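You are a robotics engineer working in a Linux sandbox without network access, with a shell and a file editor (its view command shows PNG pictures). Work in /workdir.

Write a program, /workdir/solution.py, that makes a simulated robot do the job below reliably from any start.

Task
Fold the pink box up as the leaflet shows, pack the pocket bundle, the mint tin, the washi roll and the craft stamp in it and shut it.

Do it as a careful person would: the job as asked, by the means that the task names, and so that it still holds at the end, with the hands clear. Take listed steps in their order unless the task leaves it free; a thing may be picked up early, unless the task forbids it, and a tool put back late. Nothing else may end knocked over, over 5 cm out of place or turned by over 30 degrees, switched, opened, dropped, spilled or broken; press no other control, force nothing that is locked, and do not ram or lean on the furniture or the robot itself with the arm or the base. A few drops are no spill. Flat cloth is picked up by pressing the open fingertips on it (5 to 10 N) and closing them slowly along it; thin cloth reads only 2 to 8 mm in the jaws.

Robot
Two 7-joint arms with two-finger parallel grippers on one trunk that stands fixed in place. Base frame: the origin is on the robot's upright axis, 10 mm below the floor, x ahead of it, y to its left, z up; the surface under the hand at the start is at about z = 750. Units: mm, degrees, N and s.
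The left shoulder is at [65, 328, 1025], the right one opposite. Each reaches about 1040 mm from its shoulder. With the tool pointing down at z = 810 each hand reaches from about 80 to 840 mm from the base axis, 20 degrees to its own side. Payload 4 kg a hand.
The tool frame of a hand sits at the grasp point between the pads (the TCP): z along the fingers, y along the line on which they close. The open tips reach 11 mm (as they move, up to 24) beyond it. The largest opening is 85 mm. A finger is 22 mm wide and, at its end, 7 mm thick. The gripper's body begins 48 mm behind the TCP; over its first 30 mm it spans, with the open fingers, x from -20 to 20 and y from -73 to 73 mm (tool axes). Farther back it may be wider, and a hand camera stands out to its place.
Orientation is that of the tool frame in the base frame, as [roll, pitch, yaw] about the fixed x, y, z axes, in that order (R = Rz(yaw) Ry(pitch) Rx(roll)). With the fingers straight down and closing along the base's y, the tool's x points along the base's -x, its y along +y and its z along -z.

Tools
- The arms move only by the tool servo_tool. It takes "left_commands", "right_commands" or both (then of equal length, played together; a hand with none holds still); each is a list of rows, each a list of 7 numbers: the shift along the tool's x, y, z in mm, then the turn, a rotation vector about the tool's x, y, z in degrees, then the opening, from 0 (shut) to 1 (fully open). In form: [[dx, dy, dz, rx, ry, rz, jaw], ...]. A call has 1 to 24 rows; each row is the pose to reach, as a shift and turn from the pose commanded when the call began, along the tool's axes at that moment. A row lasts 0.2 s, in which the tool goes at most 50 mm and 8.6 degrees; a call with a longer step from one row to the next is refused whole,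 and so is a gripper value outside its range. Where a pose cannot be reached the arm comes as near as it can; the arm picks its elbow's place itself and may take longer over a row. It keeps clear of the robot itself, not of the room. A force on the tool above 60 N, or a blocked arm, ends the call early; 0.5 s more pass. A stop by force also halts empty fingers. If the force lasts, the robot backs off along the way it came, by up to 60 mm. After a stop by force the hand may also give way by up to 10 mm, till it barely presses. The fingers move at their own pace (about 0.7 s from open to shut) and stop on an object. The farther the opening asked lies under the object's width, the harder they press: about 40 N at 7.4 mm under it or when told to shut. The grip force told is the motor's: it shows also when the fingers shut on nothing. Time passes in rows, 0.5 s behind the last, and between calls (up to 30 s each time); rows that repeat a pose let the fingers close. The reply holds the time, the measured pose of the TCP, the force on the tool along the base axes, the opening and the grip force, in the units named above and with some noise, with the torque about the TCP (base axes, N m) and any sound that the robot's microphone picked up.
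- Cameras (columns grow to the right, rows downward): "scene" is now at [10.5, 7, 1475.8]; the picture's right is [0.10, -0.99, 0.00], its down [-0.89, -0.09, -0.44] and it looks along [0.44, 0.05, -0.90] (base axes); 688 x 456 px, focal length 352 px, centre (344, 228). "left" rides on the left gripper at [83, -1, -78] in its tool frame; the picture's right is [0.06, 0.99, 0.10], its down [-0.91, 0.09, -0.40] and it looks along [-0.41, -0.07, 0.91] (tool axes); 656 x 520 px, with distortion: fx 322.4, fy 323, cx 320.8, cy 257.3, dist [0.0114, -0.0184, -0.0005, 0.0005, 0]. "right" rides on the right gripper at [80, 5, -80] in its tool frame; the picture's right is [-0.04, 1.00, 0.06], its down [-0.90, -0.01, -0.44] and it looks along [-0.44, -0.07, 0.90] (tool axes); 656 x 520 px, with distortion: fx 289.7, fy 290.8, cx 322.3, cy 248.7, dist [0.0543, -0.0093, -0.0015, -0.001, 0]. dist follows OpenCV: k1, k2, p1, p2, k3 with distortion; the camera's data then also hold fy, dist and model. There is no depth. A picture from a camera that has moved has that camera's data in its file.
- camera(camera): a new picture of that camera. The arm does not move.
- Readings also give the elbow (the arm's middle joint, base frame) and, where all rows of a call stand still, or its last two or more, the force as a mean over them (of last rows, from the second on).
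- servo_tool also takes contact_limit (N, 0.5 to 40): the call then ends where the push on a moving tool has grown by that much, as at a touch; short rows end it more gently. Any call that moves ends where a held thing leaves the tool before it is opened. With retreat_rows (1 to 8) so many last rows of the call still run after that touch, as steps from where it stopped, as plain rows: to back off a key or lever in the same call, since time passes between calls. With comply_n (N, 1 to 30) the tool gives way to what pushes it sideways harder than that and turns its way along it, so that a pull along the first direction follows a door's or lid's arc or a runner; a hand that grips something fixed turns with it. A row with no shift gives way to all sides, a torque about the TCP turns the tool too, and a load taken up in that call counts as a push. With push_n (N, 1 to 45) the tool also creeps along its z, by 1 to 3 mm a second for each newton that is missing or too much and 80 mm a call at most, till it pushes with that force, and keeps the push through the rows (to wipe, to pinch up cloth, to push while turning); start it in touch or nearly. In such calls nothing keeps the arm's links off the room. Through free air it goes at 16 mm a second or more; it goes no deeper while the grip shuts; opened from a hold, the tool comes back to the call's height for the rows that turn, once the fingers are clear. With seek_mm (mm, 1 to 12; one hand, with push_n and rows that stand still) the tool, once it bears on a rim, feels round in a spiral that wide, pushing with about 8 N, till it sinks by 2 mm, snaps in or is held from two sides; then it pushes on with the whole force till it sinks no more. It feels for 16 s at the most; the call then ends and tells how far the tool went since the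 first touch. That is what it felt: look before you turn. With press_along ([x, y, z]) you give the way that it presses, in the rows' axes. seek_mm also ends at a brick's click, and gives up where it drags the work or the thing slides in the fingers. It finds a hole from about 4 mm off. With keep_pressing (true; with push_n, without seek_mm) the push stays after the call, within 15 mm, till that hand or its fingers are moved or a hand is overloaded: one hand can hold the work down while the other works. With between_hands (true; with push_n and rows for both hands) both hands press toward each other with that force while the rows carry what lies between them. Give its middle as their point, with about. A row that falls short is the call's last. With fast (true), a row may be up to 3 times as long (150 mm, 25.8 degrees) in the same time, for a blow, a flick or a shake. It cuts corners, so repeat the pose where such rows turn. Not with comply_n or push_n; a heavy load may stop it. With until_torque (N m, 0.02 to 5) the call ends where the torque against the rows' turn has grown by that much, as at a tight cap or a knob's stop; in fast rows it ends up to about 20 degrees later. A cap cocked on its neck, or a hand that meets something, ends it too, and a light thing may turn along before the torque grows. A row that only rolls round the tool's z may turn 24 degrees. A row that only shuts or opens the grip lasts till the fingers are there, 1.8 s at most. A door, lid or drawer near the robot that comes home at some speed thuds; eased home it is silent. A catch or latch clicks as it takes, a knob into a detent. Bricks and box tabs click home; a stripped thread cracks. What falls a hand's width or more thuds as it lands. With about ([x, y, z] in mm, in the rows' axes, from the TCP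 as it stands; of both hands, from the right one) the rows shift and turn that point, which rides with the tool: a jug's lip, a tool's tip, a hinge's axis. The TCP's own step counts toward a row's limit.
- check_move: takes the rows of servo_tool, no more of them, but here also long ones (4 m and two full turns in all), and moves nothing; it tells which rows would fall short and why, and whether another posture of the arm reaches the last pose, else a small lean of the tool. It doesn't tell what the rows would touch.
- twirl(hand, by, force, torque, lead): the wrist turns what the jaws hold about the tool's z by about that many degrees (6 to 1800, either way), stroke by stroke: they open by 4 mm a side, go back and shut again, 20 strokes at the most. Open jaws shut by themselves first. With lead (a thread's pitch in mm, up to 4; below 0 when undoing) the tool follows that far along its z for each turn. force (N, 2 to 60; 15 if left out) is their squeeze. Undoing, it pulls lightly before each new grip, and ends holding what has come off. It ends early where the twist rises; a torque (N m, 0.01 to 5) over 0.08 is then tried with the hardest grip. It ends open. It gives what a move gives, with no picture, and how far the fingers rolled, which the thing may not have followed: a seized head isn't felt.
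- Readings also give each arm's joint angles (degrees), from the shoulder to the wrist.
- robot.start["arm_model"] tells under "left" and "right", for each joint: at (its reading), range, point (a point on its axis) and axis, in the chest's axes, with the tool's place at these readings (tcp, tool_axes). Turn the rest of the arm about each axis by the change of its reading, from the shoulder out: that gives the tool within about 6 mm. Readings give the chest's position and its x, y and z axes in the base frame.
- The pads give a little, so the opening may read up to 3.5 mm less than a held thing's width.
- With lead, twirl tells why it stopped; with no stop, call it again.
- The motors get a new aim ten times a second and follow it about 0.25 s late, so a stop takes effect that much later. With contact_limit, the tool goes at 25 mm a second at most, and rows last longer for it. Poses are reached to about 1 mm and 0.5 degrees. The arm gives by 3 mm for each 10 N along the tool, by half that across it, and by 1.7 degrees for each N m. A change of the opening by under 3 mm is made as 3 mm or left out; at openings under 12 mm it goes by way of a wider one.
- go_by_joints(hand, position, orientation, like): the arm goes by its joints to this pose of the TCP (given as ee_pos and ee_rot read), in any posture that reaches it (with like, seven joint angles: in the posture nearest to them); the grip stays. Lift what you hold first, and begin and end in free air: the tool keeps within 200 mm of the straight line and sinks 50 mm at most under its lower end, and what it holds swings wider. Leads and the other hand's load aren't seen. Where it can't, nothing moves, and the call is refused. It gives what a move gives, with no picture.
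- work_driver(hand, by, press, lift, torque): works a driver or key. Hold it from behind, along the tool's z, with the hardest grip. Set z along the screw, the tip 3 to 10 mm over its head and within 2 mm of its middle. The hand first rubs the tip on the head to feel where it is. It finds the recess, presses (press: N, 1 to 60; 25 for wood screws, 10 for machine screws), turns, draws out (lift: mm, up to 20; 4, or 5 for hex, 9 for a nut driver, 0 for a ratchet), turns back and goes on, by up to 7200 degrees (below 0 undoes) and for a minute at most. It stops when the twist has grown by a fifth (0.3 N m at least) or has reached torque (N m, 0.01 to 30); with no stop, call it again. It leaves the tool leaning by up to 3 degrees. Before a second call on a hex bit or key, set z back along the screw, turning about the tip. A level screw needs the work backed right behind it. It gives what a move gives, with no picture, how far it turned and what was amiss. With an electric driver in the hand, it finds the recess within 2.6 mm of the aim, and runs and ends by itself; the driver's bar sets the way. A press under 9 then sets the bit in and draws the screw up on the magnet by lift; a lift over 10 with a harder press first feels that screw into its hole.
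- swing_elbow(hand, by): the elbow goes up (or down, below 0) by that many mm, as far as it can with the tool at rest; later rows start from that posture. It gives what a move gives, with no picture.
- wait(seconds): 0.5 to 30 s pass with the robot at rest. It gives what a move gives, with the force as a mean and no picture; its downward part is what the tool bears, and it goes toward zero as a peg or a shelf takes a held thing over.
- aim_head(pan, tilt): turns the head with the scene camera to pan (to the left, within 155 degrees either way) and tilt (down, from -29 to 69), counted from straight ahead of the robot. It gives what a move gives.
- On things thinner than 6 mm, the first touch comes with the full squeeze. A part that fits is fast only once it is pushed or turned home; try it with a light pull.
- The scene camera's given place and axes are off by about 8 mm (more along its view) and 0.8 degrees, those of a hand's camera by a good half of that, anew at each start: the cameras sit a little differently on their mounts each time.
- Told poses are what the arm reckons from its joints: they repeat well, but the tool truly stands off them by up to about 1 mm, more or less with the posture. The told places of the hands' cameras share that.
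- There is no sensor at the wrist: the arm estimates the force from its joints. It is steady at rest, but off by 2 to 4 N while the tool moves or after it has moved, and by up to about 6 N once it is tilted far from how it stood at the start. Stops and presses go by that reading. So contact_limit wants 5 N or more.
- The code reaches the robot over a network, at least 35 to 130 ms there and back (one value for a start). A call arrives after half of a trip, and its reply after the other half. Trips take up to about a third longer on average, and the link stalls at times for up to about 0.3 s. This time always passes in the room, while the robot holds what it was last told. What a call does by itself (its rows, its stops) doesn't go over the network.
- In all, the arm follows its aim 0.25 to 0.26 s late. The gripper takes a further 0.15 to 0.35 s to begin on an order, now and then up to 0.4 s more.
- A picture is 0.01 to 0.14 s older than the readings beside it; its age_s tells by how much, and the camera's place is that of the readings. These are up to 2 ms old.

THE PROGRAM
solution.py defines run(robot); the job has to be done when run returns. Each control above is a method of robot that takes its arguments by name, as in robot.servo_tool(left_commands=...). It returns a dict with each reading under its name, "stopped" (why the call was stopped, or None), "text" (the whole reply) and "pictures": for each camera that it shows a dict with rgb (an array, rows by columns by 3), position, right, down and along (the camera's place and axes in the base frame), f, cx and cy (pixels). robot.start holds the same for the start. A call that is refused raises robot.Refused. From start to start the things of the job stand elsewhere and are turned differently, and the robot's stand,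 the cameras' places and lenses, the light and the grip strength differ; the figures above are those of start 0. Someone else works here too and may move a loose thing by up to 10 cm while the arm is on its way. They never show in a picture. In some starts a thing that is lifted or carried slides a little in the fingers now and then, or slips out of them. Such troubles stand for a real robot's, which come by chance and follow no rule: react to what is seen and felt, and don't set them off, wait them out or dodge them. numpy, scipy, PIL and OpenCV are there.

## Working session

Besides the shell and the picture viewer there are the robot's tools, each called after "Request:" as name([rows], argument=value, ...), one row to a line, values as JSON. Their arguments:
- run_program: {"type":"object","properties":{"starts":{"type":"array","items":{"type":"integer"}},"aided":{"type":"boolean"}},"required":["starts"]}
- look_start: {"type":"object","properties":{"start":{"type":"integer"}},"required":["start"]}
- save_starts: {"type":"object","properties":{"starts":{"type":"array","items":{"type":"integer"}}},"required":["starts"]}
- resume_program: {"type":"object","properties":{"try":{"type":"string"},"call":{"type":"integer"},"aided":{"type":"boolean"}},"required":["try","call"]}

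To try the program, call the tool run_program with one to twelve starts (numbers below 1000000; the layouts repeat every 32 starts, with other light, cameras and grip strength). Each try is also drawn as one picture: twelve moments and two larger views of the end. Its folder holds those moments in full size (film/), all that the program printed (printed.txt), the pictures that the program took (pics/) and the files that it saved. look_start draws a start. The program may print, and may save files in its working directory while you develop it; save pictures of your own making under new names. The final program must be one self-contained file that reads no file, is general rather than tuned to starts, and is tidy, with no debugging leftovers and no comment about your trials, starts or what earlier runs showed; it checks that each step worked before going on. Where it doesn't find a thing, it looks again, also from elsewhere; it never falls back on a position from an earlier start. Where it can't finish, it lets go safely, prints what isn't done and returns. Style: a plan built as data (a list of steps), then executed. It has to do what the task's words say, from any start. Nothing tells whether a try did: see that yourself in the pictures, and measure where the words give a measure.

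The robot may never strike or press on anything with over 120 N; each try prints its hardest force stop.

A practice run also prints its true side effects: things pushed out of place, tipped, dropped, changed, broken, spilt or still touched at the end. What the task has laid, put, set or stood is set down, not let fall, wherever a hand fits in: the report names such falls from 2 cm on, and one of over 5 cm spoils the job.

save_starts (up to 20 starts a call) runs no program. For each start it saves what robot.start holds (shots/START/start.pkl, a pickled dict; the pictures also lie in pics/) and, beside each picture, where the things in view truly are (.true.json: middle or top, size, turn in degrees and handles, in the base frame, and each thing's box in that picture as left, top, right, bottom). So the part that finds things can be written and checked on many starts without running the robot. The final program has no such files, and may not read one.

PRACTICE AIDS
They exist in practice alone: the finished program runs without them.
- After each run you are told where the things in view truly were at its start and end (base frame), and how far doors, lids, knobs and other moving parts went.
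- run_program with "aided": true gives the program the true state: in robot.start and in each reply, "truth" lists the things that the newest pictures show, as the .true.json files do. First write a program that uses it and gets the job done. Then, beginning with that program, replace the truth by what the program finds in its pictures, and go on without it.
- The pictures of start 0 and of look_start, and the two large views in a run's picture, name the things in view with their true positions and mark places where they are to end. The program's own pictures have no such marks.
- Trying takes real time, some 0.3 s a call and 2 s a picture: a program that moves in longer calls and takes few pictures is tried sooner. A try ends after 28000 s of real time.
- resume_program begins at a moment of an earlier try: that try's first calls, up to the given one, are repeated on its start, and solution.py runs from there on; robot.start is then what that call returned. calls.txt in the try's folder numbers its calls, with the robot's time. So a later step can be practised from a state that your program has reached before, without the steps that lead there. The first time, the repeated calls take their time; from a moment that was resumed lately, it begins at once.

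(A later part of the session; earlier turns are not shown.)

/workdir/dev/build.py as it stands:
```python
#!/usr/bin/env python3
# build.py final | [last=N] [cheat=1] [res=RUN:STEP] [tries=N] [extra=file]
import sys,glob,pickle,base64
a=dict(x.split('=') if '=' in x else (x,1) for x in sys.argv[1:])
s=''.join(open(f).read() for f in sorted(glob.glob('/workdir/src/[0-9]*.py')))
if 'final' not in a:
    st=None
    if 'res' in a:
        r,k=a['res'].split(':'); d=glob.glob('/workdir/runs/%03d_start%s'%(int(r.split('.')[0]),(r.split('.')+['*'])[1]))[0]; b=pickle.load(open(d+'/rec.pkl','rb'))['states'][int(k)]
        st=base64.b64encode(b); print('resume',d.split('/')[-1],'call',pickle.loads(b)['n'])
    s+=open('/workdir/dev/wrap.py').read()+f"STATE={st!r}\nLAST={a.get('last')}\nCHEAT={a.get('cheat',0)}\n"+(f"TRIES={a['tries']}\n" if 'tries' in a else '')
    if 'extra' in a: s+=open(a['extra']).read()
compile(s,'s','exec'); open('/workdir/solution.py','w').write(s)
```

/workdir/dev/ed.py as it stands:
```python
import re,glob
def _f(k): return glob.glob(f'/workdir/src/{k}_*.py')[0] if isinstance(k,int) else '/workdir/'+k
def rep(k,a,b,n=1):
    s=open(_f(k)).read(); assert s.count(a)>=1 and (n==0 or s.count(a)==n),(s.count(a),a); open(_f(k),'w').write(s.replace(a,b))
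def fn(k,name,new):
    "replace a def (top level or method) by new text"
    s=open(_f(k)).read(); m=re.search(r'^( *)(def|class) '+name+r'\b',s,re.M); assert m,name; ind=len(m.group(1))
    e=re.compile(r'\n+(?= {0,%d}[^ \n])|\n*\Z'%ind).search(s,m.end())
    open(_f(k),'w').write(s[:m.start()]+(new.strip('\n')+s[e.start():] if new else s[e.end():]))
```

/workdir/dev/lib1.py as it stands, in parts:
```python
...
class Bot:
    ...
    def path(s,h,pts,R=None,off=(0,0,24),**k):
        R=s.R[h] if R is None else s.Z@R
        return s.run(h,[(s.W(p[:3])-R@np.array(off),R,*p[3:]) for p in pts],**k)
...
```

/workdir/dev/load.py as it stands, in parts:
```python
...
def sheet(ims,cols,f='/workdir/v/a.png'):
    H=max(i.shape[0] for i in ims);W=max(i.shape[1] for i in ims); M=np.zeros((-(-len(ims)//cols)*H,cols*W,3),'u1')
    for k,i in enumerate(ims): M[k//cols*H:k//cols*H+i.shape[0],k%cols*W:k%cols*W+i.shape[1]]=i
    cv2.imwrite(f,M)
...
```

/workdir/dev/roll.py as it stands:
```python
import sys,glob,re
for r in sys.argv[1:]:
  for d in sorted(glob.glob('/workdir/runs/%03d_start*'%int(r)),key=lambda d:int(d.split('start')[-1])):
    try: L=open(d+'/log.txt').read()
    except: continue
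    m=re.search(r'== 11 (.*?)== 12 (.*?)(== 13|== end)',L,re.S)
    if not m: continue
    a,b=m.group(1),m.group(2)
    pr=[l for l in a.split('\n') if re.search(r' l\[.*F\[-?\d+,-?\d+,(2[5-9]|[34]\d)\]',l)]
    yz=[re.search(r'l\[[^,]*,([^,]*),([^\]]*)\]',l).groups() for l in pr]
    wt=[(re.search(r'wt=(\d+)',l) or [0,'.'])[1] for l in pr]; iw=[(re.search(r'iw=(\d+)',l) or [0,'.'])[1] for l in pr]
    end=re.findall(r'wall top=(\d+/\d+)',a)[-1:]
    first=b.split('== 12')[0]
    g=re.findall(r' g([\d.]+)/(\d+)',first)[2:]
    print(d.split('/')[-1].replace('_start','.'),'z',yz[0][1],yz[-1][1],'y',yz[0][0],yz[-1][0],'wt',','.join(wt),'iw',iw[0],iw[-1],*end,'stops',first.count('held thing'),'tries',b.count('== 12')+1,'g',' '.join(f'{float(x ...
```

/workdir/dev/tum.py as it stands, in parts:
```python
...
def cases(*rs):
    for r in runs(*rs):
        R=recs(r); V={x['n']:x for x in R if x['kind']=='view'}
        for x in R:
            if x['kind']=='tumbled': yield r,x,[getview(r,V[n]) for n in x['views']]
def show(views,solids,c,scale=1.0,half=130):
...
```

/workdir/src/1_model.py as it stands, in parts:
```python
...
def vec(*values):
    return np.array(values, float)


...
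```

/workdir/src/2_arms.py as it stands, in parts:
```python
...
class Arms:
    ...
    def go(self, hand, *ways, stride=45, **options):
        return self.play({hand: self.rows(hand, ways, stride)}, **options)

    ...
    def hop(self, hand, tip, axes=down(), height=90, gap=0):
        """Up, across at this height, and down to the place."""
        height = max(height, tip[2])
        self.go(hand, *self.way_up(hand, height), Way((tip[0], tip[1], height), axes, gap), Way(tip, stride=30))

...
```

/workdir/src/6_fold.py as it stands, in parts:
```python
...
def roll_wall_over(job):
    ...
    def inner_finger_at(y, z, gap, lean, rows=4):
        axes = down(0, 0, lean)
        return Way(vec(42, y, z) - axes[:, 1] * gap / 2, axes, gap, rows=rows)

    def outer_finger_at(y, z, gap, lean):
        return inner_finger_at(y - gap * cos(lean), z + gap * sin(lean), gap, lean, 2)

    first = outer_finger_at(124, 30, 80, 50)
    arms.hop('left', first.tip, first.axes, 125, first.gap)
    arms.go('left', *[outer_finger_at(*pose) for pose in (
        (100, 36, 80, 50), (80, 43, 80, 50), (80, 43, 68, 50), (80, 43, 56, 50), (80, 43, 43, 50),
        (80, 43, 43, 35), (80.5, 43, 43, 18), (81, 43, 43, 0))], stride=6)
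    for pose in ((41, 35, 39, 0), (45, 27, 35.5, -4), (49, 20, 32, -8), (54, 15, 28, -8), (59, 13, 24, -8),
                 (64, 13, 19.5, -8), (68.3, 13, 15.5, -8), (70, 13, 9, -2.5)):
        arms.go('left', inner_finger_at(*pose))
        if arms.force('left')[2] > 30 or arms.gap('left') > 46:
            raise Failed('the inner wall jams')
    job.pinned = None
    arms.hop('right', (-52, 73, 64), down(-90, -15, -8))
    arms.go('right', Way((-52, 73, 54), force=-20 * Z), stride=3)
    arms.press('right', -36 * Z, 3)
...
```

```bash
cd /workdir && dev/L -f 69 | grep -v "NOTE heard\|^12:.*held thing\|^24:.*held thing\|TRUE.*tilt \(0\|180\)$\|DROP\|grip cost .\{1,2\} .*fits1\|lid print 0.[89]\|3D.*tilt0/\(0\|180\) e\[-\?[0-2],-\?[0-2],-\?[0-2]\]" | sed 's/hand out of reach, approached as far as the arm can//;s/; the commanded.*//' | cut -c1-110 | head -120
```

```text
--- 069_start0
20: 3D #358 bundle s34 [49,96,37] tilt60/60 e[0,-1,-1] 24s
20: TRUE pocket bundle [49,96,38] yaw -33 tilt 60
20:   grip cost 71 w46 gap63 pitch8 fits0 [45,105,34] y [-0.80,-0.34,0.49]
20: 3D #380 bundle s35 [40,149,21] tilt90/90 e[0,-3,-10] 33s
20: TRUE pocket bundle [40,152,31] yaw 26 tilt 90
20:   grip cost 31 w17 gap37 pitch0 fits0 [40,149,18] y [0.48,-0.87,0.00]
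21: 3D #444 tin s33 [-24,61,29] tilt51/89 e[0,4,1] 20s
21: TRUE mint tin [-25,56,28] yaw 1 tilt 89
21:   grip cost 53 w50 gap60 pitch24 fits0 [-24,61,27] y [1.00,-0.02,-0.05]
21: 3D #465 tin s56 [-37,183,22] tilt35/83 e[-96,15,-2] 16s
21: TRUE mint tin [58,162,25] yaw 2 tilt 83
21:   grip cost 34 w49 gap64 pitch0 fits0 [-37,183,20] y [0.49,-0.87,-0.03]
21: 3D #480 tin s34 [58,163,23] tilt48/83 e[0,1,-1] 11s
21: TRUE mint tin [58,162,25] yaw 2 tilt 83
21:   grip cost 36 w46 gap66 pitch0 fits0 [58,163,21] y [-0.95,-0.31,0.04]
21:   #490 NOTE stopped in row 10 (left hand): the held thing left the tool; 
21: pack mint tin a move was stopped (stopped in row 10 (left hand): the held thing left the tool
22: 3D #539 roll s63 [-9,102,17] tilt25/0 e[-1,0,8] 10s
22:   grip cost 55 w43 gap63 pitch0 fits0 [-9,102,15] y [0.91,0.06,-0.42]
22: 3D #554 roll s61 [-16,102,17] tilt26/0 e[0,0,8] 12s
22:   grip cost 54 w43 gap63 pitch0 fits0 [-16,102,15] y [0.91,-0.00,-0.41]
22: 3D #569 roll s58 [-23,101,17] tilt26/0 e[0,0,8] 10s
22:   grip cost 54 w43 gap63 pitch0 fits0 [-23,101,15] y [0.92,-0.00,-0.40]
22: 3D #584 roll s58 [-30,101,17] tilt26/0 e[-1,1,8] 11s
22:   grip cost 54 w43 gap63 pitch0 fits0 [-30,101,15] y [0.91,0.03,-0.41]
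22: 3D #599 roll s53 [-38,101,17] tilt27/0 e[-0,1,8] 11s
22:   grip cost 56 w42 gap62 pitch0 fits0 [-38,101,15] y [0.90,0.05,-0.43]
22: 3D #614 roll s51 [-45,100,18] tilt29/0 e[-1,0,8] 11s
22:   grip cost 55 w42 gap59 pitch0 fits0 [-45,100,15] y [0.91,-0.04,-0.41]
22: 3D #629 roll s53 [-53,101,18] tilt27/0 e[-0,1,8] 10s
22:   grip cost 55 w43 gap61 pitch0 fits0 [-53,101,15] y [0.90,0.08,-0.43]
22: 3D #644 roll s46 [-59,100,18] tilt30/0 e[0,1,8] 9s
22:   grip cost 56 w42 gap62 pitch0 fits0 [-59,100,15] y [0.90,-0.02,-0.44]
22: pack washi roll the washi roll isn't in its place
22: GAVE UP washi roll
23: 3D #681 stamp s50 [76,111,14] tilt90/90 e[-1,1,-0] 14s
23: TRUE craft stamp [77,110,15] yaw -156 tilt 90
23: 3D #702 stamp s56 [-39,-38,17] tilt90/90 e[2,0,-1] 14s
23: TRUE craft stamp [-41,-38,18] yaw -91 tilt 90
--- 069_start4
12: roll it over till its tabs catch: the inner wall jams
20:   grip cost 33 w57 gap77 pitch0 fits0 [22,103,6] y [1.00,-0.01,0.00]
23:   grip cost 30 w48 gap68 pitch0 fits0 [-41,106,7] y [1.00,-0.06,0.00]
--- 069_start7
21: 3D #383 tin s76 [17,114,19] tilt24/0 e[0,1,9] 20s
21:   grip cost 35 w50 gap70 pitch0 fits0 [17,114,17] y [0.99,-0.10,0.06]
--- 069_start12
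23: 3D #490 stamp none
23: 3D #516 stamp none
23: 3D #526 stamp none
23: 3D #536 stamp none
23: 3D #546 stamp none
23: 3D #556 stamp none
23: 3D #566 stamp none
23: 3D #576 stamp none
23: TRUE craft stamp [-7,47,30] yaw -157 tilt 92
23: pack craft stamp the craft stamp isn't seen
23: GAVE UP craft stamp
--- 069_start13
21: not there: 399
21: 3D #429 tin s73 [71,103,18] tilt24/0 e[-2,-0,7] 18s
21:   grip cost 42 w46 gap58 pitch0 fits0 [71,103,15] y [0.58,-0.80,-0.16]
23: 3D #513 stamp none
23: 3D #539 stamp none
23: 3D #551 stamp s55 [-74,3,20] tilt62/90 e[-5,0,2] 18s
23: TRUE craft stamp [-69,3,17] yaw 91 tilt 90
23:   grip cost 49 w48 gap57 pitch-8 fits0 [-64,3,17] y [0.00,-1.00,0.01]
--- 069_start14
23: 3D #446 stamp s45 [-73,26,19] tilt64/90 e[-4,-0,2] 32s
23: TRUE craft stamp [-70,26,17] yaw 91 tilt 90
23:   grip cost 88 w47 gap56 pitch0 fits0 [-63,26,19] y [-0.00,-0.98,-0.18]
--- 069_start16
23: 3D #471 stamp none
23: 3D #497 stamp none
23: 3D #507 stamp none
23: 3D #517 stamp none
23: 3D #527 stamp none
23: 3D #537 stamp none
23: 3D #547 stamp none
23: TRUE craft stamp [2,56,46] yaw 105 tilt 71
23: pack craft stamp the craft stamp isn't seen
23: GAVE UP craft stamp
24:   #567 NOTE stopped in row 8 (left hand): the force on the tool passed its limit at 63 N (the readings are
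24: shut the lid: a move was stopped (stopped in row 8 (left hand): the force on the tool passed its limit at 
24:   #586 NOTE stopped in row 8 (left hand): the force on the tool passed its limit at 62 N (the readings are
24: shut the lid: a move was stopped (stopped in row 8 (left hand): the force on the tool passed its limit at 
24: shut the lid: the lid doesn't go down
24: NOT DONE: shut the lid
--- 069_start17
22: 3D #443 roll s49 [31,9,32] tilt26/0 e[0,-0,1] 14s
22:   grip cost 46 w44 gap53 pitch0 fits0 [31,9,30] y [0.92,-0.39,0.07]
23: 3D #491 stamp s42 [16,39,43] tilt33/32 e[0,-0,1] 24s
23: TRUE craft stamp [16,40,43] yaw -105 tilt 32
23:   grip cost 35 w27 gap42 pitch0 fits0 [16,39,41] y [0.95,-0.30,0.05]
```

```bash
cd /workdir; dev/L 69.4 12 12 | cut -c1-120 | grep -v NOTE | head -14; python3 dev/roll.py 69 | cut -c1-130
cat > /tmp/t.py <<'E'
exec(open('/workdir/dev/tum.py').read())
ims=[]
for r,x,views in cases('69.0','69.12','69.13','69.16'):
    if (r,x['views'][-1]) not in (('69.0',444),('69.12',490),('69.13',513),('69.16',471)): continue
    ims+=show(views,[],vec(*x['T'][x['name']]['centre']),1.1,115)
sheet(ims,4)
E
python3 /tmp/t.py
```

```text
== 12 roll_wall_over #183 t=333 [420,-250,743]2.9 s0.91 e[0.3,-0.5,-0.2,-0.1] wall top=37/11 inner wall=19/39
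    .184 l[41.7,98.7,60.1] F[1,-1,-2] g80.4/0 
    .185 l[41.7,59.8,43.7] F[1,2,0] g50.4/20 fs=86 fw=82 wt=9 iw=104 ns=85 
    .186 l[41.7,59.8,43.5] F[-1,3,7] g49.9/20 
roll it over till its tabs catch: the inner wall jams
    .187 l[42.0,61.1,45.3] F[-0,1,-0] g60.5/1 fw=76 wt=11 iw=58 
    .188 l[42.2,61.4,130.9] F[-1,-1,-1] g60.0/0 fw=52 
    .189 r[0.7,-44.0,129.6] F[0,-0,1] 
== 12 roll_wall_over #189 t=353 [420,-250,743]2.9 s0.91 e[0.5,-0.5,-0.2,-0.1] wall top=37/11 inner wall=19/58
    .190 l[40.1,165.3,110.2] F[-0,-1,-1] 
    .191 r[0.5,-45.4,82.8] F[1,-0,1] 
  look #193 t=357 [420,-249,743]2.8 s0.98 e[0.7,0.3,-0.2,-0.2] wall top=40/11 inner wall=31/58
    .194 r[0.5,-45.3,83.2] F[1,-0,1] 
    .195 r[0.4,-44.6,3.1] F[3,0,41] 
069.0 z 57.9 56.8 y 68.3 66.4 wt 23,28,32,35,37,40 iw 66 49 19/19 stops 2 tries 1 g 40 36 34 30 24 20
069.4 z 58.1 57.5 y 69.3 68.0 wt 16,19,21,.,25,. iw 74 . 37/11 stops 0 tries 2 g 50 60 60
069.7 z 57.7 57.2 y 66.7 64.4 wt 17,21,25,28,31,33 iw 73 . 26/14 stops 1 tries 1 g 40 38 34 30 25 20
069.12 z 58.0 56.8 y 68.9 66.4 wt 18,23,27,30,34,. iw 71 54 33/16 stops 1 tries 1 g 41 35 34 30 25 22
069.13 z 57.8 57.0 y 67.5 65.7 wt 25,31,34,37,39,42 iw 63 47 26/20 stops 0 tries 1 g 40 38 35 31 26 20
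069.14 z 57.2 56.2 y 66.4 65.1 wt 28,32,35,37,39,42 iw 60 47 38/20 stops 3 tries 1 g 39 34 33 30 29 24
069.16 z 57.7 56.8 y 67.1 65.5 wt 26,31,34,36,38,41 iw 63 48 37/20 stops 0 tries 1 g 40 38 34 29 24 20
069.17 z 57.3 56.1 y 66.9 65.3 wt 24,30,34,37,40,42 iw 64 46 31/20 stops 1 tries 1 g 40 38 36 31 26 21
```

View /workdir/v/a.png

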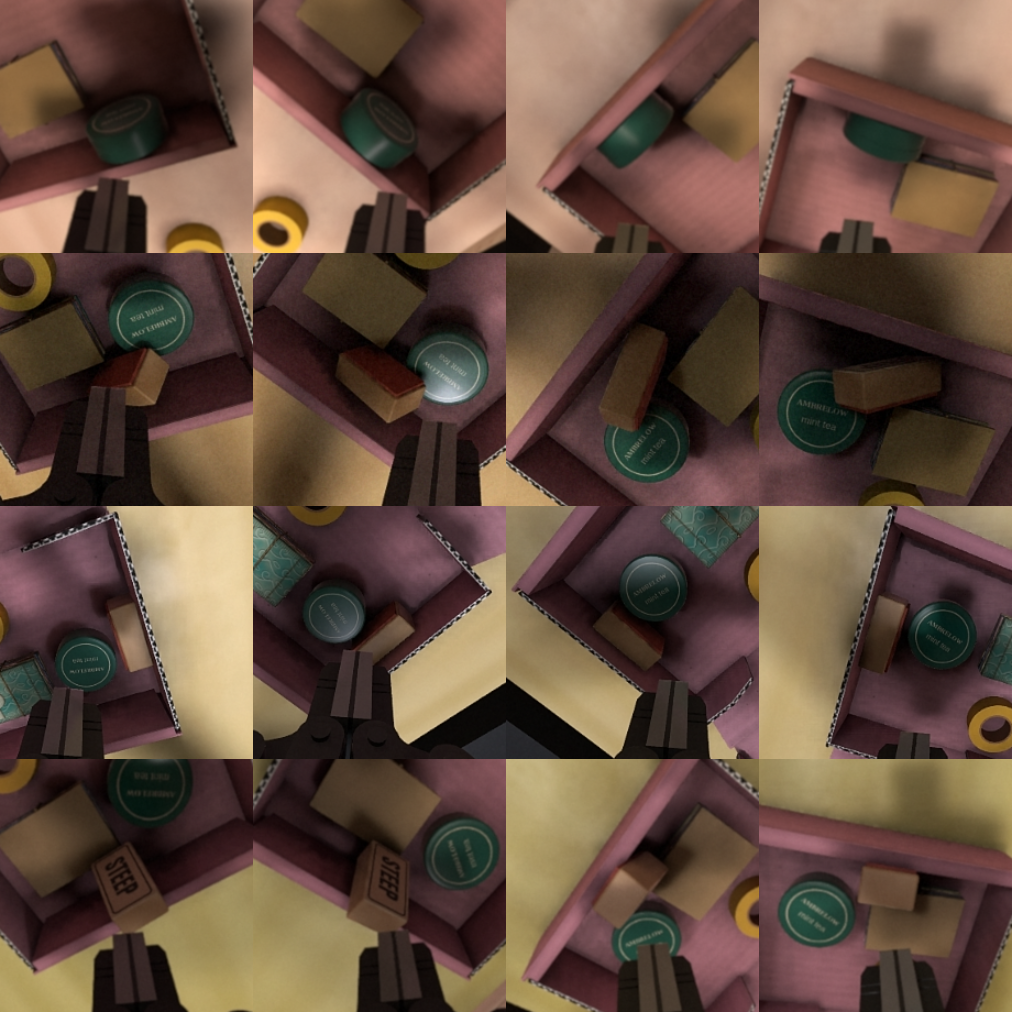

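```bash
cd /workdir && cat > /tmp/e8.py <<'E'
import sys; sys.path.insert(0,'/workdir/dev')
from ed import *
s=open('/workdir/src/6_fold.py').read()
i=s.index("    def outer_finger_at"); j=s.index("    for pose in ((41, 35")
s=s[:i]+'''    first = inner_finger_at(128, 63, 43, 50)
    arms.hop('left', first.tip, first.axes, 125, first.gap)
    arms.go('left', *[inner_finger_at(y, z, 43, lean, 2) for y, z, lean in (
        (108, 65, 50), (95, 72, 50), (76, 76, 50), (52.5, 76, 50), (45, 67.5, 35), (39.5, 56, 18), (38, 43, 0))],
        stride=6)
'''+s[j:]
open('/workdir/src/6_fold.py','w').write(s)
E
grep -q outer_finger_at src/6_fold.py && python3 /tmp/e8.py; python3 dev/build.py res=69.4:12 last=13
```

```text
resume 069_start4 call 183
```

Request:
resume_program(try="069_start4", call=183, aided=true)

```text
start 4: the program ran to its end; ended at 395 s after 27 calls; force stops 0; side effects: none; picture: runs/070_start4/film.png
truly, at the start (base frame, mm): pink box middle [409.0, -300.0, 744.0], turned -175.0 degrees; pocket bundle middle [401.0, 188.0, 752.0], turned 155.0 degrees; pink box inside top [409.0, -302.0, 746.0], turned -175.0 degrees; mint tin middle [502.0, 111.0, 752.0], turned -41.0 degrees; washi roll middle [522.0, 12.0, 752.0], turned -4.0 degrees; craft stamp middle [355.0, 14.0, 753.0], turned 156.0 degrees; pink box left side middle [515.0, -292.0, 744.0], turned to -0.0 degrees (shut 90.0, open 0.0); pink box left front ear middle [506.0, -190.0, 744.0], turned to -0.0 degrees (shut 90.0, open 0.0); pink box front wall middle [401.0, -199.0, 744.0], turned to -0.0 degrees (shut 90.0, open 0.0); pink box wall top middle [399.0, -171.0, 744.0], turned to -0.0 degrees (shut 90.0, open 0.0); pink box left back ear middle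 [522.0, -392.0, 744.0], turned to 0.0 degrees (shut 90.0, open 0.0); pink box back wall middle [417.0, -401.0, 744.0], turned to -0.0 degrees (shut 90.0, open 0.0); pink box inner wall middle [396.0, -144.0, 744.0], turned to 0.0 degrees (shut 90.0, open 0.0); leaflet middle [752.0, -154.0, 875.0], turned -92.0 degrees; pink box right side middle [303.0, -309.0, 744.0], turned to -0.0 degrees (shut 90.0, open 0.0); pink box right front ear middle [295.0, -206.0, 744.0], turned to -0.0 degrees (shut 90.0, open 0.0)
truly, at the end (base frame, mm): pink box middle [419.0, -249.0, 744.0], turned -177.0 degrees; pocket bundle middle [401.0, 188.0, 752.0], turned 155.0 degrees; pink box inside top [419.0, -251.0, 746.0], turned -177.0 degrees; mint tin middle [502.0, 111.0, 752.0], turned -41.0 degrees; washi roll middle [522.0, 12.0, 752.0], turned -4.0 degrees; craft stamp middle [355.0, 14.0, 753.0], turned 156.0 degrees; pink box wall top middle [415.0, -176.0, 793.0], turned to 92.8 degrees (shut 90.0, open 0.0); pink box right back ear middle [368.0, -324.0, 769.0], turned to 91.3 degrees (shut 90.0, open 0.0); pink box front wall middle [415.0, -173.0, 769.0], turned to 89.4 degrees (shut 90.0, open 0.0); pink box inner wall middle [416.0, -180.0, 769.0], turned to 86.4 degrees (shut 90.0, open 0.0); pink box right front ear middle [363.0, -179.0, 769.0], turned to 89.6 degrees (shut 90.0, open 0.0); pink box back wall middle [424.0, -351.0, 744.0], turned to -0.0 degrees (shut 90.0, open 0.0); pink box lid middle [428.0, -446.0, 744.0], turned to 0.0 degrees (shut 90.0, open 0.0); pink box left back ear middle [477.0, -320.0, 769.0], turned to 90.8 degrees (shut 90.0, open 0.0); pink box right lid wing middle [333.0, -454.0, 744.0], turned to 0.0 degrees (shut 90.0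, open 0.0); pink box right side middle [337.0, -253.0, 769.0], turned to 89.7 degrees (shut 90.0, open 0.0)
truly, parts that move: pink box left side turns from 90 (shut) to 0 (open) degrees: -0 at the start, -0 to 143.7 on the way, 89.7 at the end; pink box left front ear turns from 90 (shut) to 0 (open) degrees: -0 at the start, -21.2 to 157.6 on the way, 89.6 at the end; pink box front wall turns from 90 (shut) to 0 (open) degrees: -0 at the start, -0.1 to 91.6 on the way, 89.4 at the end; pink box wall top turns from 90 (shut) to 0 (open) degrees: -0 at the start, -0.2 to 94.2 on the way, 92.8 at the end; pink box left back ear turns from 90 (shut) to 0 (open) degrees: 0 at the start, -21.1 to 158.5 on the way, 90.8 at the end; pink box back wall turns from 90 (shut) to 0 (open) degrees: -0 at the start, -0 to 0.2 on the way, -0 at the end; pink box inner wall turns from 90 (shut) to 0 (open) degrees: 0 at the start, 0 to 122.6 on the way, 86.4 at the end; pink box right side turns from 90 (shut) to 0 (open) degrees: -0 at the start, -0 to 142.8 on the way, 89.7 at the end
```

```bash
cd /workdir && ls runs | tail -1; dev/L 70 12 12 | cut -c1-110 | grep -v NOTE | head -20
```

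```text
070_start4
== 12 roll_wall_over #184 t=334 [420,-250,743]2.9 s0.94 e[0.3,-0.5,-0.2,-0.1] wall top=37/11 inner wall=19/39
    .185 l[41.5,142.1,46.2] F[1,-0,-1] g43.2/0 nbe=91 fbe=91 iw=39 ns=80 fs=80 wt=11 nfe=90 ffe=90 fw=52 box[-
    .186 l[42.3,55.5,52.7] F[0,-2,8] g45.1/2 iw=74 wt=20 nfe=97 ffe=97 fw=92 
    .187 l[42.3,58.0,46.8] F[-3,2,13] g40.3/8 iw=92 wt=13 nfe=94 ffe=94 
    .188 l[42.6,60.9,38.9] F[1,-0,0] g33.1/2 iw=102 ns=83 fs=83 wt=22 nfe=92 ffe=92 
    .189 l[42.3,60.9,32.3] F[-1,-0,7] g36.7/1 r[0.7,-44.9,3.0] F[-0,-6,43] iw=106 wt=24 
    .190 l[42.5,62.8,30.0] F[-1,0,10] g33.6/3 iw=110 wt=27 
    .191 l[42.5,65.2,26.9] F[-2,0,14] g30.0/7 iw=114 ns=85 fs=85 wt=31 
    .192 l[42.5,68.7,20.4] F[-0,-1,9] g24.5/4 iw=120 wt=39 
    .193 l[42.5,72.6,16.1] F[-2,-3,3] g17.5/2 iw=122 ns=87 fs=87 wt=50 
    .194 l[42.0,75.1,11.9] F[-2,-1,2] g16.3/2 iw=120 wt=55 
    .195 l[41.9,76.7,12.5] F[-3,1,-0] g13.7/23 r[0.6,-44.9,3.2] F[1,-6,44] iw=123 wt=57 
    .196 l[42.8,74.8,13.9] F[-1,-1,0] g11.5/9 
    .197 l[42.8,74.7,13.0] F[0,0,1] g10.8/7 r[0.8,-45.2,3.3] F[-0,-8,44] iw=120 
    .198 r[-51.7,73.3,62.6] F[0,0,-1] wt=60 
    .199 r[-52.0,72.2,53.4] F[-0,-3,24] iw=100 wt=80 
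    .200 r[-52.3,72.0,52.1] F[-1,-2,39] iw=91 ns=89 fs=89 wt=90 
    .201 r[-52.3,71.9,51.8] F[-1,-3,41] iw=88 wt=93 
    .202 r[-52.2,71.9,51.7] F[-2,-3,44] 
    .203 
```

```bash
cd /workdir && ls && ls dev src && wc -l src/*.py && cat dev/build.py
```

```text
dev
pics
runs
shots
solution.py
src
start0
v
dev:
L
build.py
cues.py
ed.py
exp_back.py
exp_close.py
exp_drop.py
exp_roll.py
exp_straddle.py
exp_sync.py
exp_t1.py
exp_wait.py
exp_wings.py
fin.py
fitc.py
flat.py
flatsum.py
kin.py
lib0.py
lib1.py
lib2.py
lk.py
load.py
log.sh
mont.py
ortho.py
pics.py
relook.py
roll.py
slots.py
solution_063.py
src_064
surv.py
tab.py
things.py
tum.py
vis.py
wrap.py

src:
1_model.py
2_arms.py
3_view.py
4_table.py
5_job.py
6_fold.py
7_pack.py
8_plan.py
  143 src/1_model.py
  175 src/2_arms.py
  279 src/3_view.py
  283 src/4_table.py
  238 src/5_job.py
  328 src/6_fold.py
  210 src/7_pack.py
   43 src/8_plan.py
 1699 total
#!/usr/bin/env python3
# build.py final | [last=N] [cheat=1] [res=RUN:STEP] [tries=N] [extra=file]
import sys,glob,pickle,base64
a=dict(x.split('=') if '=' in x else (x,1) for x in sys.argv[1:])
s=''.join(open(f).read() for f in sorted(glob.glob('/workdir/src/[0-9]*.py')))
if 'final' not in a:
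    st=None
    if 'res' in a:
        r,k=a['res'].split(':'); d=glob.glob('/workdir/runs/%03d_start%s'%(int(r.split('.')[0]),(r.split('.')+['*'])[1]))[0]; b=pickle.load(open(d+'/rec.pkl','rb'))['states'][int(k)]
        st=base64.b64encode(b); print('resume',d.split('/')[-1],'call',pickle.loads(b)['n'])
    s+=open('/workdir/dev/wrap.py').read()+f"STATE={st!r}\nLAST={a.get('last')}\nCHEAT={a.get('cheat',0)}\n"+(f"TRIES={a['tries']}\n" if 'tries' in a else '')
    if 'extra' in a: s+=open(a['extra']).read()
compile(s,'s','exec'); open('/workdir/solution.py','w').write(s)
```

```bash
cd /workdir && cat src/1_model.py src/2_arms.py
```

```text
"""Folds the pink mailer box as its leaflet shows, packs the four things in it and shuts it.

One hand pins the card to the table while a fingertip of the other creases a panel past its
spring-back. A hinged model of the box is fitted to the pictures before and after every stroke.

Box frame: origin on the table under the middle of the box's floor, +Y toward the front wall
(the robot's left), +X away from the robot, Z up. Units: mm, degrees, N and s.
"""
from collections import namedtuple
from contextlib import suppress
from itertools import combinations, product

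import cv2
import numpy as np
from scipy.ndimage import map_coordinates
from scipy.optimize import least_squares
from scipy.spatial.transform import Rotation


class Failed(Exception):
    """A move or a check didn't go as it should."""


# ---------------------------------------------------------------- geometry

X, Y, Z = np.eye(3)


def vec(*values):
    return np.array(values, float)


def sin(degrees):
    return np.sin(np.radians(degrees))


def cos(degrees):
    return np.cos(np.radians(degrees))


def norm(v):
    return np.linalg.norm(v, axis=-1)


def unit(v):
    return v / np.maximum(norm(v), 1e-9)[..., None]


def turn(rotation_vector):
    return cv2.Rodrigues(np.radians(rotation_vector))[0]


def yaw_of(direction):
    return np.degrees(np.arctan2(direction[1], direction[0]))


def turn_between(a, b):
    """The rotation vector from axes a to axes b, along a."""
    return np.degrees(Rotation.from_matrix(a.T @ b).as_rotvec())


def span(first, last, step):
    return np.linspace(first, last, int(np.ceil(abs(last - first) / step)) + 1)


def down(yaw=0, lean_x=0, lean_y=0):
    """Axes of a hand that points down, yawed, with its body leaning toward +X and +Y."""
    return turn(vec(-lean_y, lean_x, 0)) @ turn(yaw * Z) @ np.diag([1., -1., -1.])


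# ---------------------------------------------------------------- the box

CARD = 3.0
RIM = 52.0                    # height of the folded box
SIDES = {'near': -1, 'far': 1}
Panel = namedtuple('Panel', 'parent hinge out length outline')


def cut_out_blank():
    """The panels as they lie flat. Each outline begins and ends on the panel's hinge."""
    def mirrored(*half):
        return list(half) + [(-x, y) for x, y in reversed(half)]

    table = {
        'floor': (None, (0, 0), (0, 1), 76.5, mirrored((81.5, -76.6), (81.5, 76.5))),
        'front wall': ('floor', (0, 76.5), (0, 1), 49.1, mirrored((81.5, 76.5), (81.5, 125.6))),
        'wall top': ('front wall', (0, 125.6), (0, 1), 6.8, mirrored((78, 125.6), (78, 132.4))),
        'inner wall': ('wall top', (0, 132.4), (0, 1), 47, mirrored((78, 132.4), (76.2, 178.8))),
        'back wall': ('floor', (0, -76.6), (0, -1), 49.1, mirrored((81.5, -76.6), (81.5, -125.7))),
        'lid': ('back wall', (0, -125.7), (0, -1), 143.3, mirrored((77.2, -125.7), (77.2, -269))),
        'flap': ('lid', (0, -269), (0, -1), 41, mirrored((72, -269), (61, -310))),
    }
    for side, s in SIDES.items():
        def on_side(*points):
            return [(s * x, y) for x, y in points]

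        table[side + ' side'] = ('floor', (s * 81.5, 0), (s, 0), 49,
                                 on_side((81.5, -73.3), (130.5, -73.3), (130.5, 73.3), (81.5, 73.3)))
        table[side + ' front ear'] = (side + ' side', (s * 106, 73.3), (0, 1), 58.7,
                                      on_side((84, 73.3), (84, 132.6), (118.5, 132.6), (128.6, 112), (128.6, 73.3)))
        table[side + ' back ear'] = (side + ' side', (s * 106, -73.3), (0, -1), 55.7,
                                     on_side((84, -73.3), (84, -129.7), (118.7, -129.7), (128.6, -110), (128.6, -73.3)))
        table[side + ' wing'] = ('lid', (s * 77.2, -200), (s, 0), 41,
                                 on_side((77.2, -131), (91, -136.5), (101.5, -146.5), (110, -160), (118.2, -180),
                                         (118.2, -248), (77.2, -263)))
    return {name: Panel(parent, vec(*hinge, CARD / 2), vec(*out, 0), length, np.array(outline, float))
            for name, (parent, hinge, out, length, outline) in table.items()}


PANELS = cut_out_blank()


class Box:
    """Where the box lies and how far each of its panels is folded."""

    def __init__(self, origin=(0, 0, 0), yaw=0.0, angles=None):
        self.origin = vec(*origin)
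        self.yaw = yaw
        self.angles = {**dict.fromkeys(PANELS, 0.0), **(angles or {})}

    @property
    def axes(self):
        return turn(self.yaw * Z)

    def to_base(self, points):
        return self.origin + np.asarray(points, float) @ self.axes.T

    def from_base(self, points):
        return (np.asarray(points, float) - self.origin) @ self.axes

    def folded(self, angles):
        return Box(self.origin, self.yaw, {**self.angles, **angles})

    def frames(self):
        """For each panel, the axes and the shift that take the flat blank's points to the base frame."""
        frames = {}
        for name, panel in PANELS.items():
            axes, shift = frames[panel.parent] if panel.parent else (self.axes, self.origin)
            fold = turn(vec(panel.out[1], -panel.out[0], 0) * self.angles[name])
            frames[name] = axes @ fold, shift + axes @ (panel.hinge - fold @ panel.hinge)
        return frames


# ---------------------------------------------------------------- the arms

HANDS = {'left': 1, 'right': -1}
OTHER = {'left': 'right', 'right': 'left'}
WIDEST = 85.0
FINGER = 11.0                 # half the width of a fingertip
HAND_LENGTH = 310.0           # from the wrist to the shut fingertips
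ELBOW_UP = [0, 20, 0, 90, 0, 70, 0]

# A waypoint in the box frame: the middle between the fingertips, the hand's axes, the opening,
# the force to bear there, the longest row on the way and the least number of rows.
Way = namedtuple('Way', 'tip axes gap force stride rows', defaults=(None, None, None, (0, 0, 0), None, 1))


def tip_reach(gap):
    """How far the fingertips stand beyond the TCP at this opening."""
    return np.sqrt(57.5 ** 2 - (np.clip(gap, 0, WIDEST) / 2 - 5.7) ** 2) - 33.2


class Arms:
    """Moves the fingertips along waypoints, and bears forces through the give of the arms."""

    def __init__(self, robot, box):
        self.robot = robot
        self.box = box
        self.reading = robot.start
        self.model = robot.start['arm_model']
        self.aim = {hand: (*self.pose(hand), min(self.gap(hand), WIDEST)) for hand in HANDS}
        self.shoulders = {hand: self.joints(hand)[0][1] for hand in HANDS}
        self.carrying = None          # the waypoint at which a held thing was picked up

    def pose(self, hand):
        axes = Rotation.from_euler('xyz', self.reading[hand + '_ee_rot'], degrees=True).as_matrix()
        return vec(*self.reading[hand + '_ee_pos']), axes

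    def gap(self, hand):
        return self.reading[hand + '_finger_gap']

    def grips(self, hand):
        return self.gap(hand) > self.aim[hand][2] + 1.5

    def tip(self, hand):
        tcp, axes = self.pose(hand)
        return self.box.from_base(tcp + axes[:, 2] * tip_reach(self.gap(hand)))

    def force(self, hand):
        return vec(*self.reading[hand + '_force']) @ self.box.axes

    def joints(self, hand):
        """A point on each joint's axis and that axis, in the base frame."""
        model = self.model[hand]
        axes, shift = np.array(self.reading['chest axes']).T, vec(*self.reading['chest position'])
        points, directions = [], []
        for point, axis, at, now in zip(model['point'], model['axis'], model['at'],
                                        self.reading[hand + '_joint angles']):
            point, axis = vec(*point), unit(vec(*axis))
            points.append(axes @ point + shift)
            directions.append(axes @ axis)
            bend = turn(axis * (now - at))
            shift, axes = shift + axes @ (point - bend @ point), axes @ bend
        return np.array(points), np.array(directions)

    def give(self, hand):
        """The matrix of how far the fingertips yield to a force (mm/N, base axes)."""
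        points, directions = self.joints(hand)
        tcp, axes = self.pose(hand)
        along = axes[:, 2]
        jacobian = np.cross(directions, tcp + 24 * along - points).T / 1000
        in_joints = jacobian @ np.diag([1.1] * 4 + [1.5] * 3) @ jacobian.T
        return in_joints + 0.15 * np.eye(3) + 0.16 * np.outer(along, along)

    def stretch(self, hand, tip, axes):
        """The way from the shoulder to the wrist, in the box frame, with the hand at this pose."""
        return tip - HAND_LENGTH * axes[:, 2] - self.box.from_base(self.shoulders[hand])

    def within_reach(self, hand, tip, axes):
        """These axes, leant about the fingertips where the arm would be stretched or folded too far."""
        for _ in range(3):
            arm = self.stretch(hand, tip, axes)
            excess = norm(arm) - np.clip(norm(arm), 260, 722)
            axes = turn(np.degrees(np.cross(axes[:, 2], unit(arm)) * excess / HAND_LENGTH)) @ axes
        return axes

    def rows(self, hand, ways, stride=45):
        give, frame = self.give(hand), self.box.axes
        tcp, axes, gap = self.aim[hand]
        rows = []
        for way in ways:
            way = way if isinstance(way, Way) else Way(way)
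            next_tcp, next_axes = tcp, axes if way.axes is None else frame @ way.axes
            gap = gap if way.gap is None else way.gap
            if way.tip is not None:
                next_axes = frame @ self.within_reach(hand, way.tip, frame.T @ next_axes)
                next_tcp = self.box.to_base(way.tip) - next_axes[:, 2] * tip_reach(gap) + give @ frame @ way.force
            swing = turn_between(axes, next_axes)
            if norm(swing) > 90 and (axes @ turn(swing / 2))[0, 0] < -0.7:
                swing -= 360 * unit(swing)        # the wrist can't take the camera round behind
            count = int(np.ceil(max(way.rows, norm(next_tcp - tcp) / (way.stride or stride), norm(swing) / 8)))
            rows += [(tcp + (next_tcp - tcp) * k / count, axes @ turn(swing * k / count), gap)
                     for k in range(1, count + 1)]
            tcp, axes = next_tcp, next_axes
        return rows

    def play(self, rows, **options):
        """Plays rows for one hand or both. Tells whether they ended early at a touch."""
        while any(rows.values()):
            count = min(24, max(map(len, rows.values())))
            commands = {}
            for hand, own in rows.items():
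                tcp, axes, _ = self.aim[hand]
                part = (own + (own[-1:] or [self.aim[hand]]) * count)[:count]
                commands[hand + '_commands'] = [
                    vec(*(p - tcp) @ axes, *turn_between(axes, a), gap / WIDEST).tolist() for p, a, gap in part]
                self.aim[hand] = part[-1]
            self.reading = self.robot.servo_tool(**commands, **options)
            text, stopped = self.reading['text'], self.reading['stopped']
            if stopped and 'held thing left' in text and not self.carrying:
                # Card that slides between the jaws is no loss: both hands go on from that row.
                count = int(text.split('stopped in row ')[1].split()[0].strip(':')) - 1
                rows = {hand: rows.get(hand) or [self.aim[hand]] * (count + 1) for hand in HANDS}
                self.resync()
            elif stopped:
                self.resync()
                if 'contact_limit' in options and 'held thing left' not in text:
                    return True
                raise Failed(f'a move was stopped ({stopped})')
            elif 'short' in text:
                self.resync(rows)
                raise Failed('an arm fell short of its aim')
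            rows = {hand: own[count:] for hand, own in rows.items()}
        return False

    def resync(self, hands=HANDS):
        for hand in hands:
            self.aim[hand] = *self.pose(hand), self.aim[hand][2]

    def go(self, hand, *ways, stride=45, **options):
        return self.play({hand: self.rows(hand, ways, stride)}, **options)

    def go_both(self, left, right):
        self.play({'left': self.rows('left', left), 'right': self.rows('right', right)})

    def way_up(self, hand, height):
        """Takes the load off the hand, then rises straight to this height."""
        tip = self.tip(hand)
        return [Way(tip, stride=8), Way(vec(tip[0], tip[1], max(height, tip[2])))]

    def rise(self, hand, height=90):
        self.go(hand, *self.way_up(hand, height))

    def hop(self, hand, tip, axes=down(), height=90, gap=0):
        """Up, across at this height, and down to the place."""
        height = max(height, tip[2])
        self.go(hand, *self.way_up(hand, height), Way((tip[0], tip[1], height), axes, gap), Way(tip, stride=30))

    def press(self, hand, force, seconds):
        """Bears a force on what is under the fingertips, and follows as that gives way."""
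        for _ in range(seconds):
            self.go(hand, Way(self.tip(hand), force=force, rows=3))

    def wait(self, seconds):
        self.reading = self.robot.wait(seconds=seconds)

    def wound_up(self, hand):
        """Whether a joint of the wrist is at its end."""
        return any(abs(angle) > end - 5
                   for angle, (_, end) in zip(self.reading[hand + '_joint angles'][4:], self.model[hand]['range'][4:]))

    def unwind(self, hand, position):
        """Brings the arm to its elbow-up posture, with the fingers down and the camera ahead."""
        self.reading = self.robot.go_by_joints(hand=hand, position=list(position), orientation=[180, 0, 0],
                                               like=ELBOW_UP)
        self.resync([hand])
```

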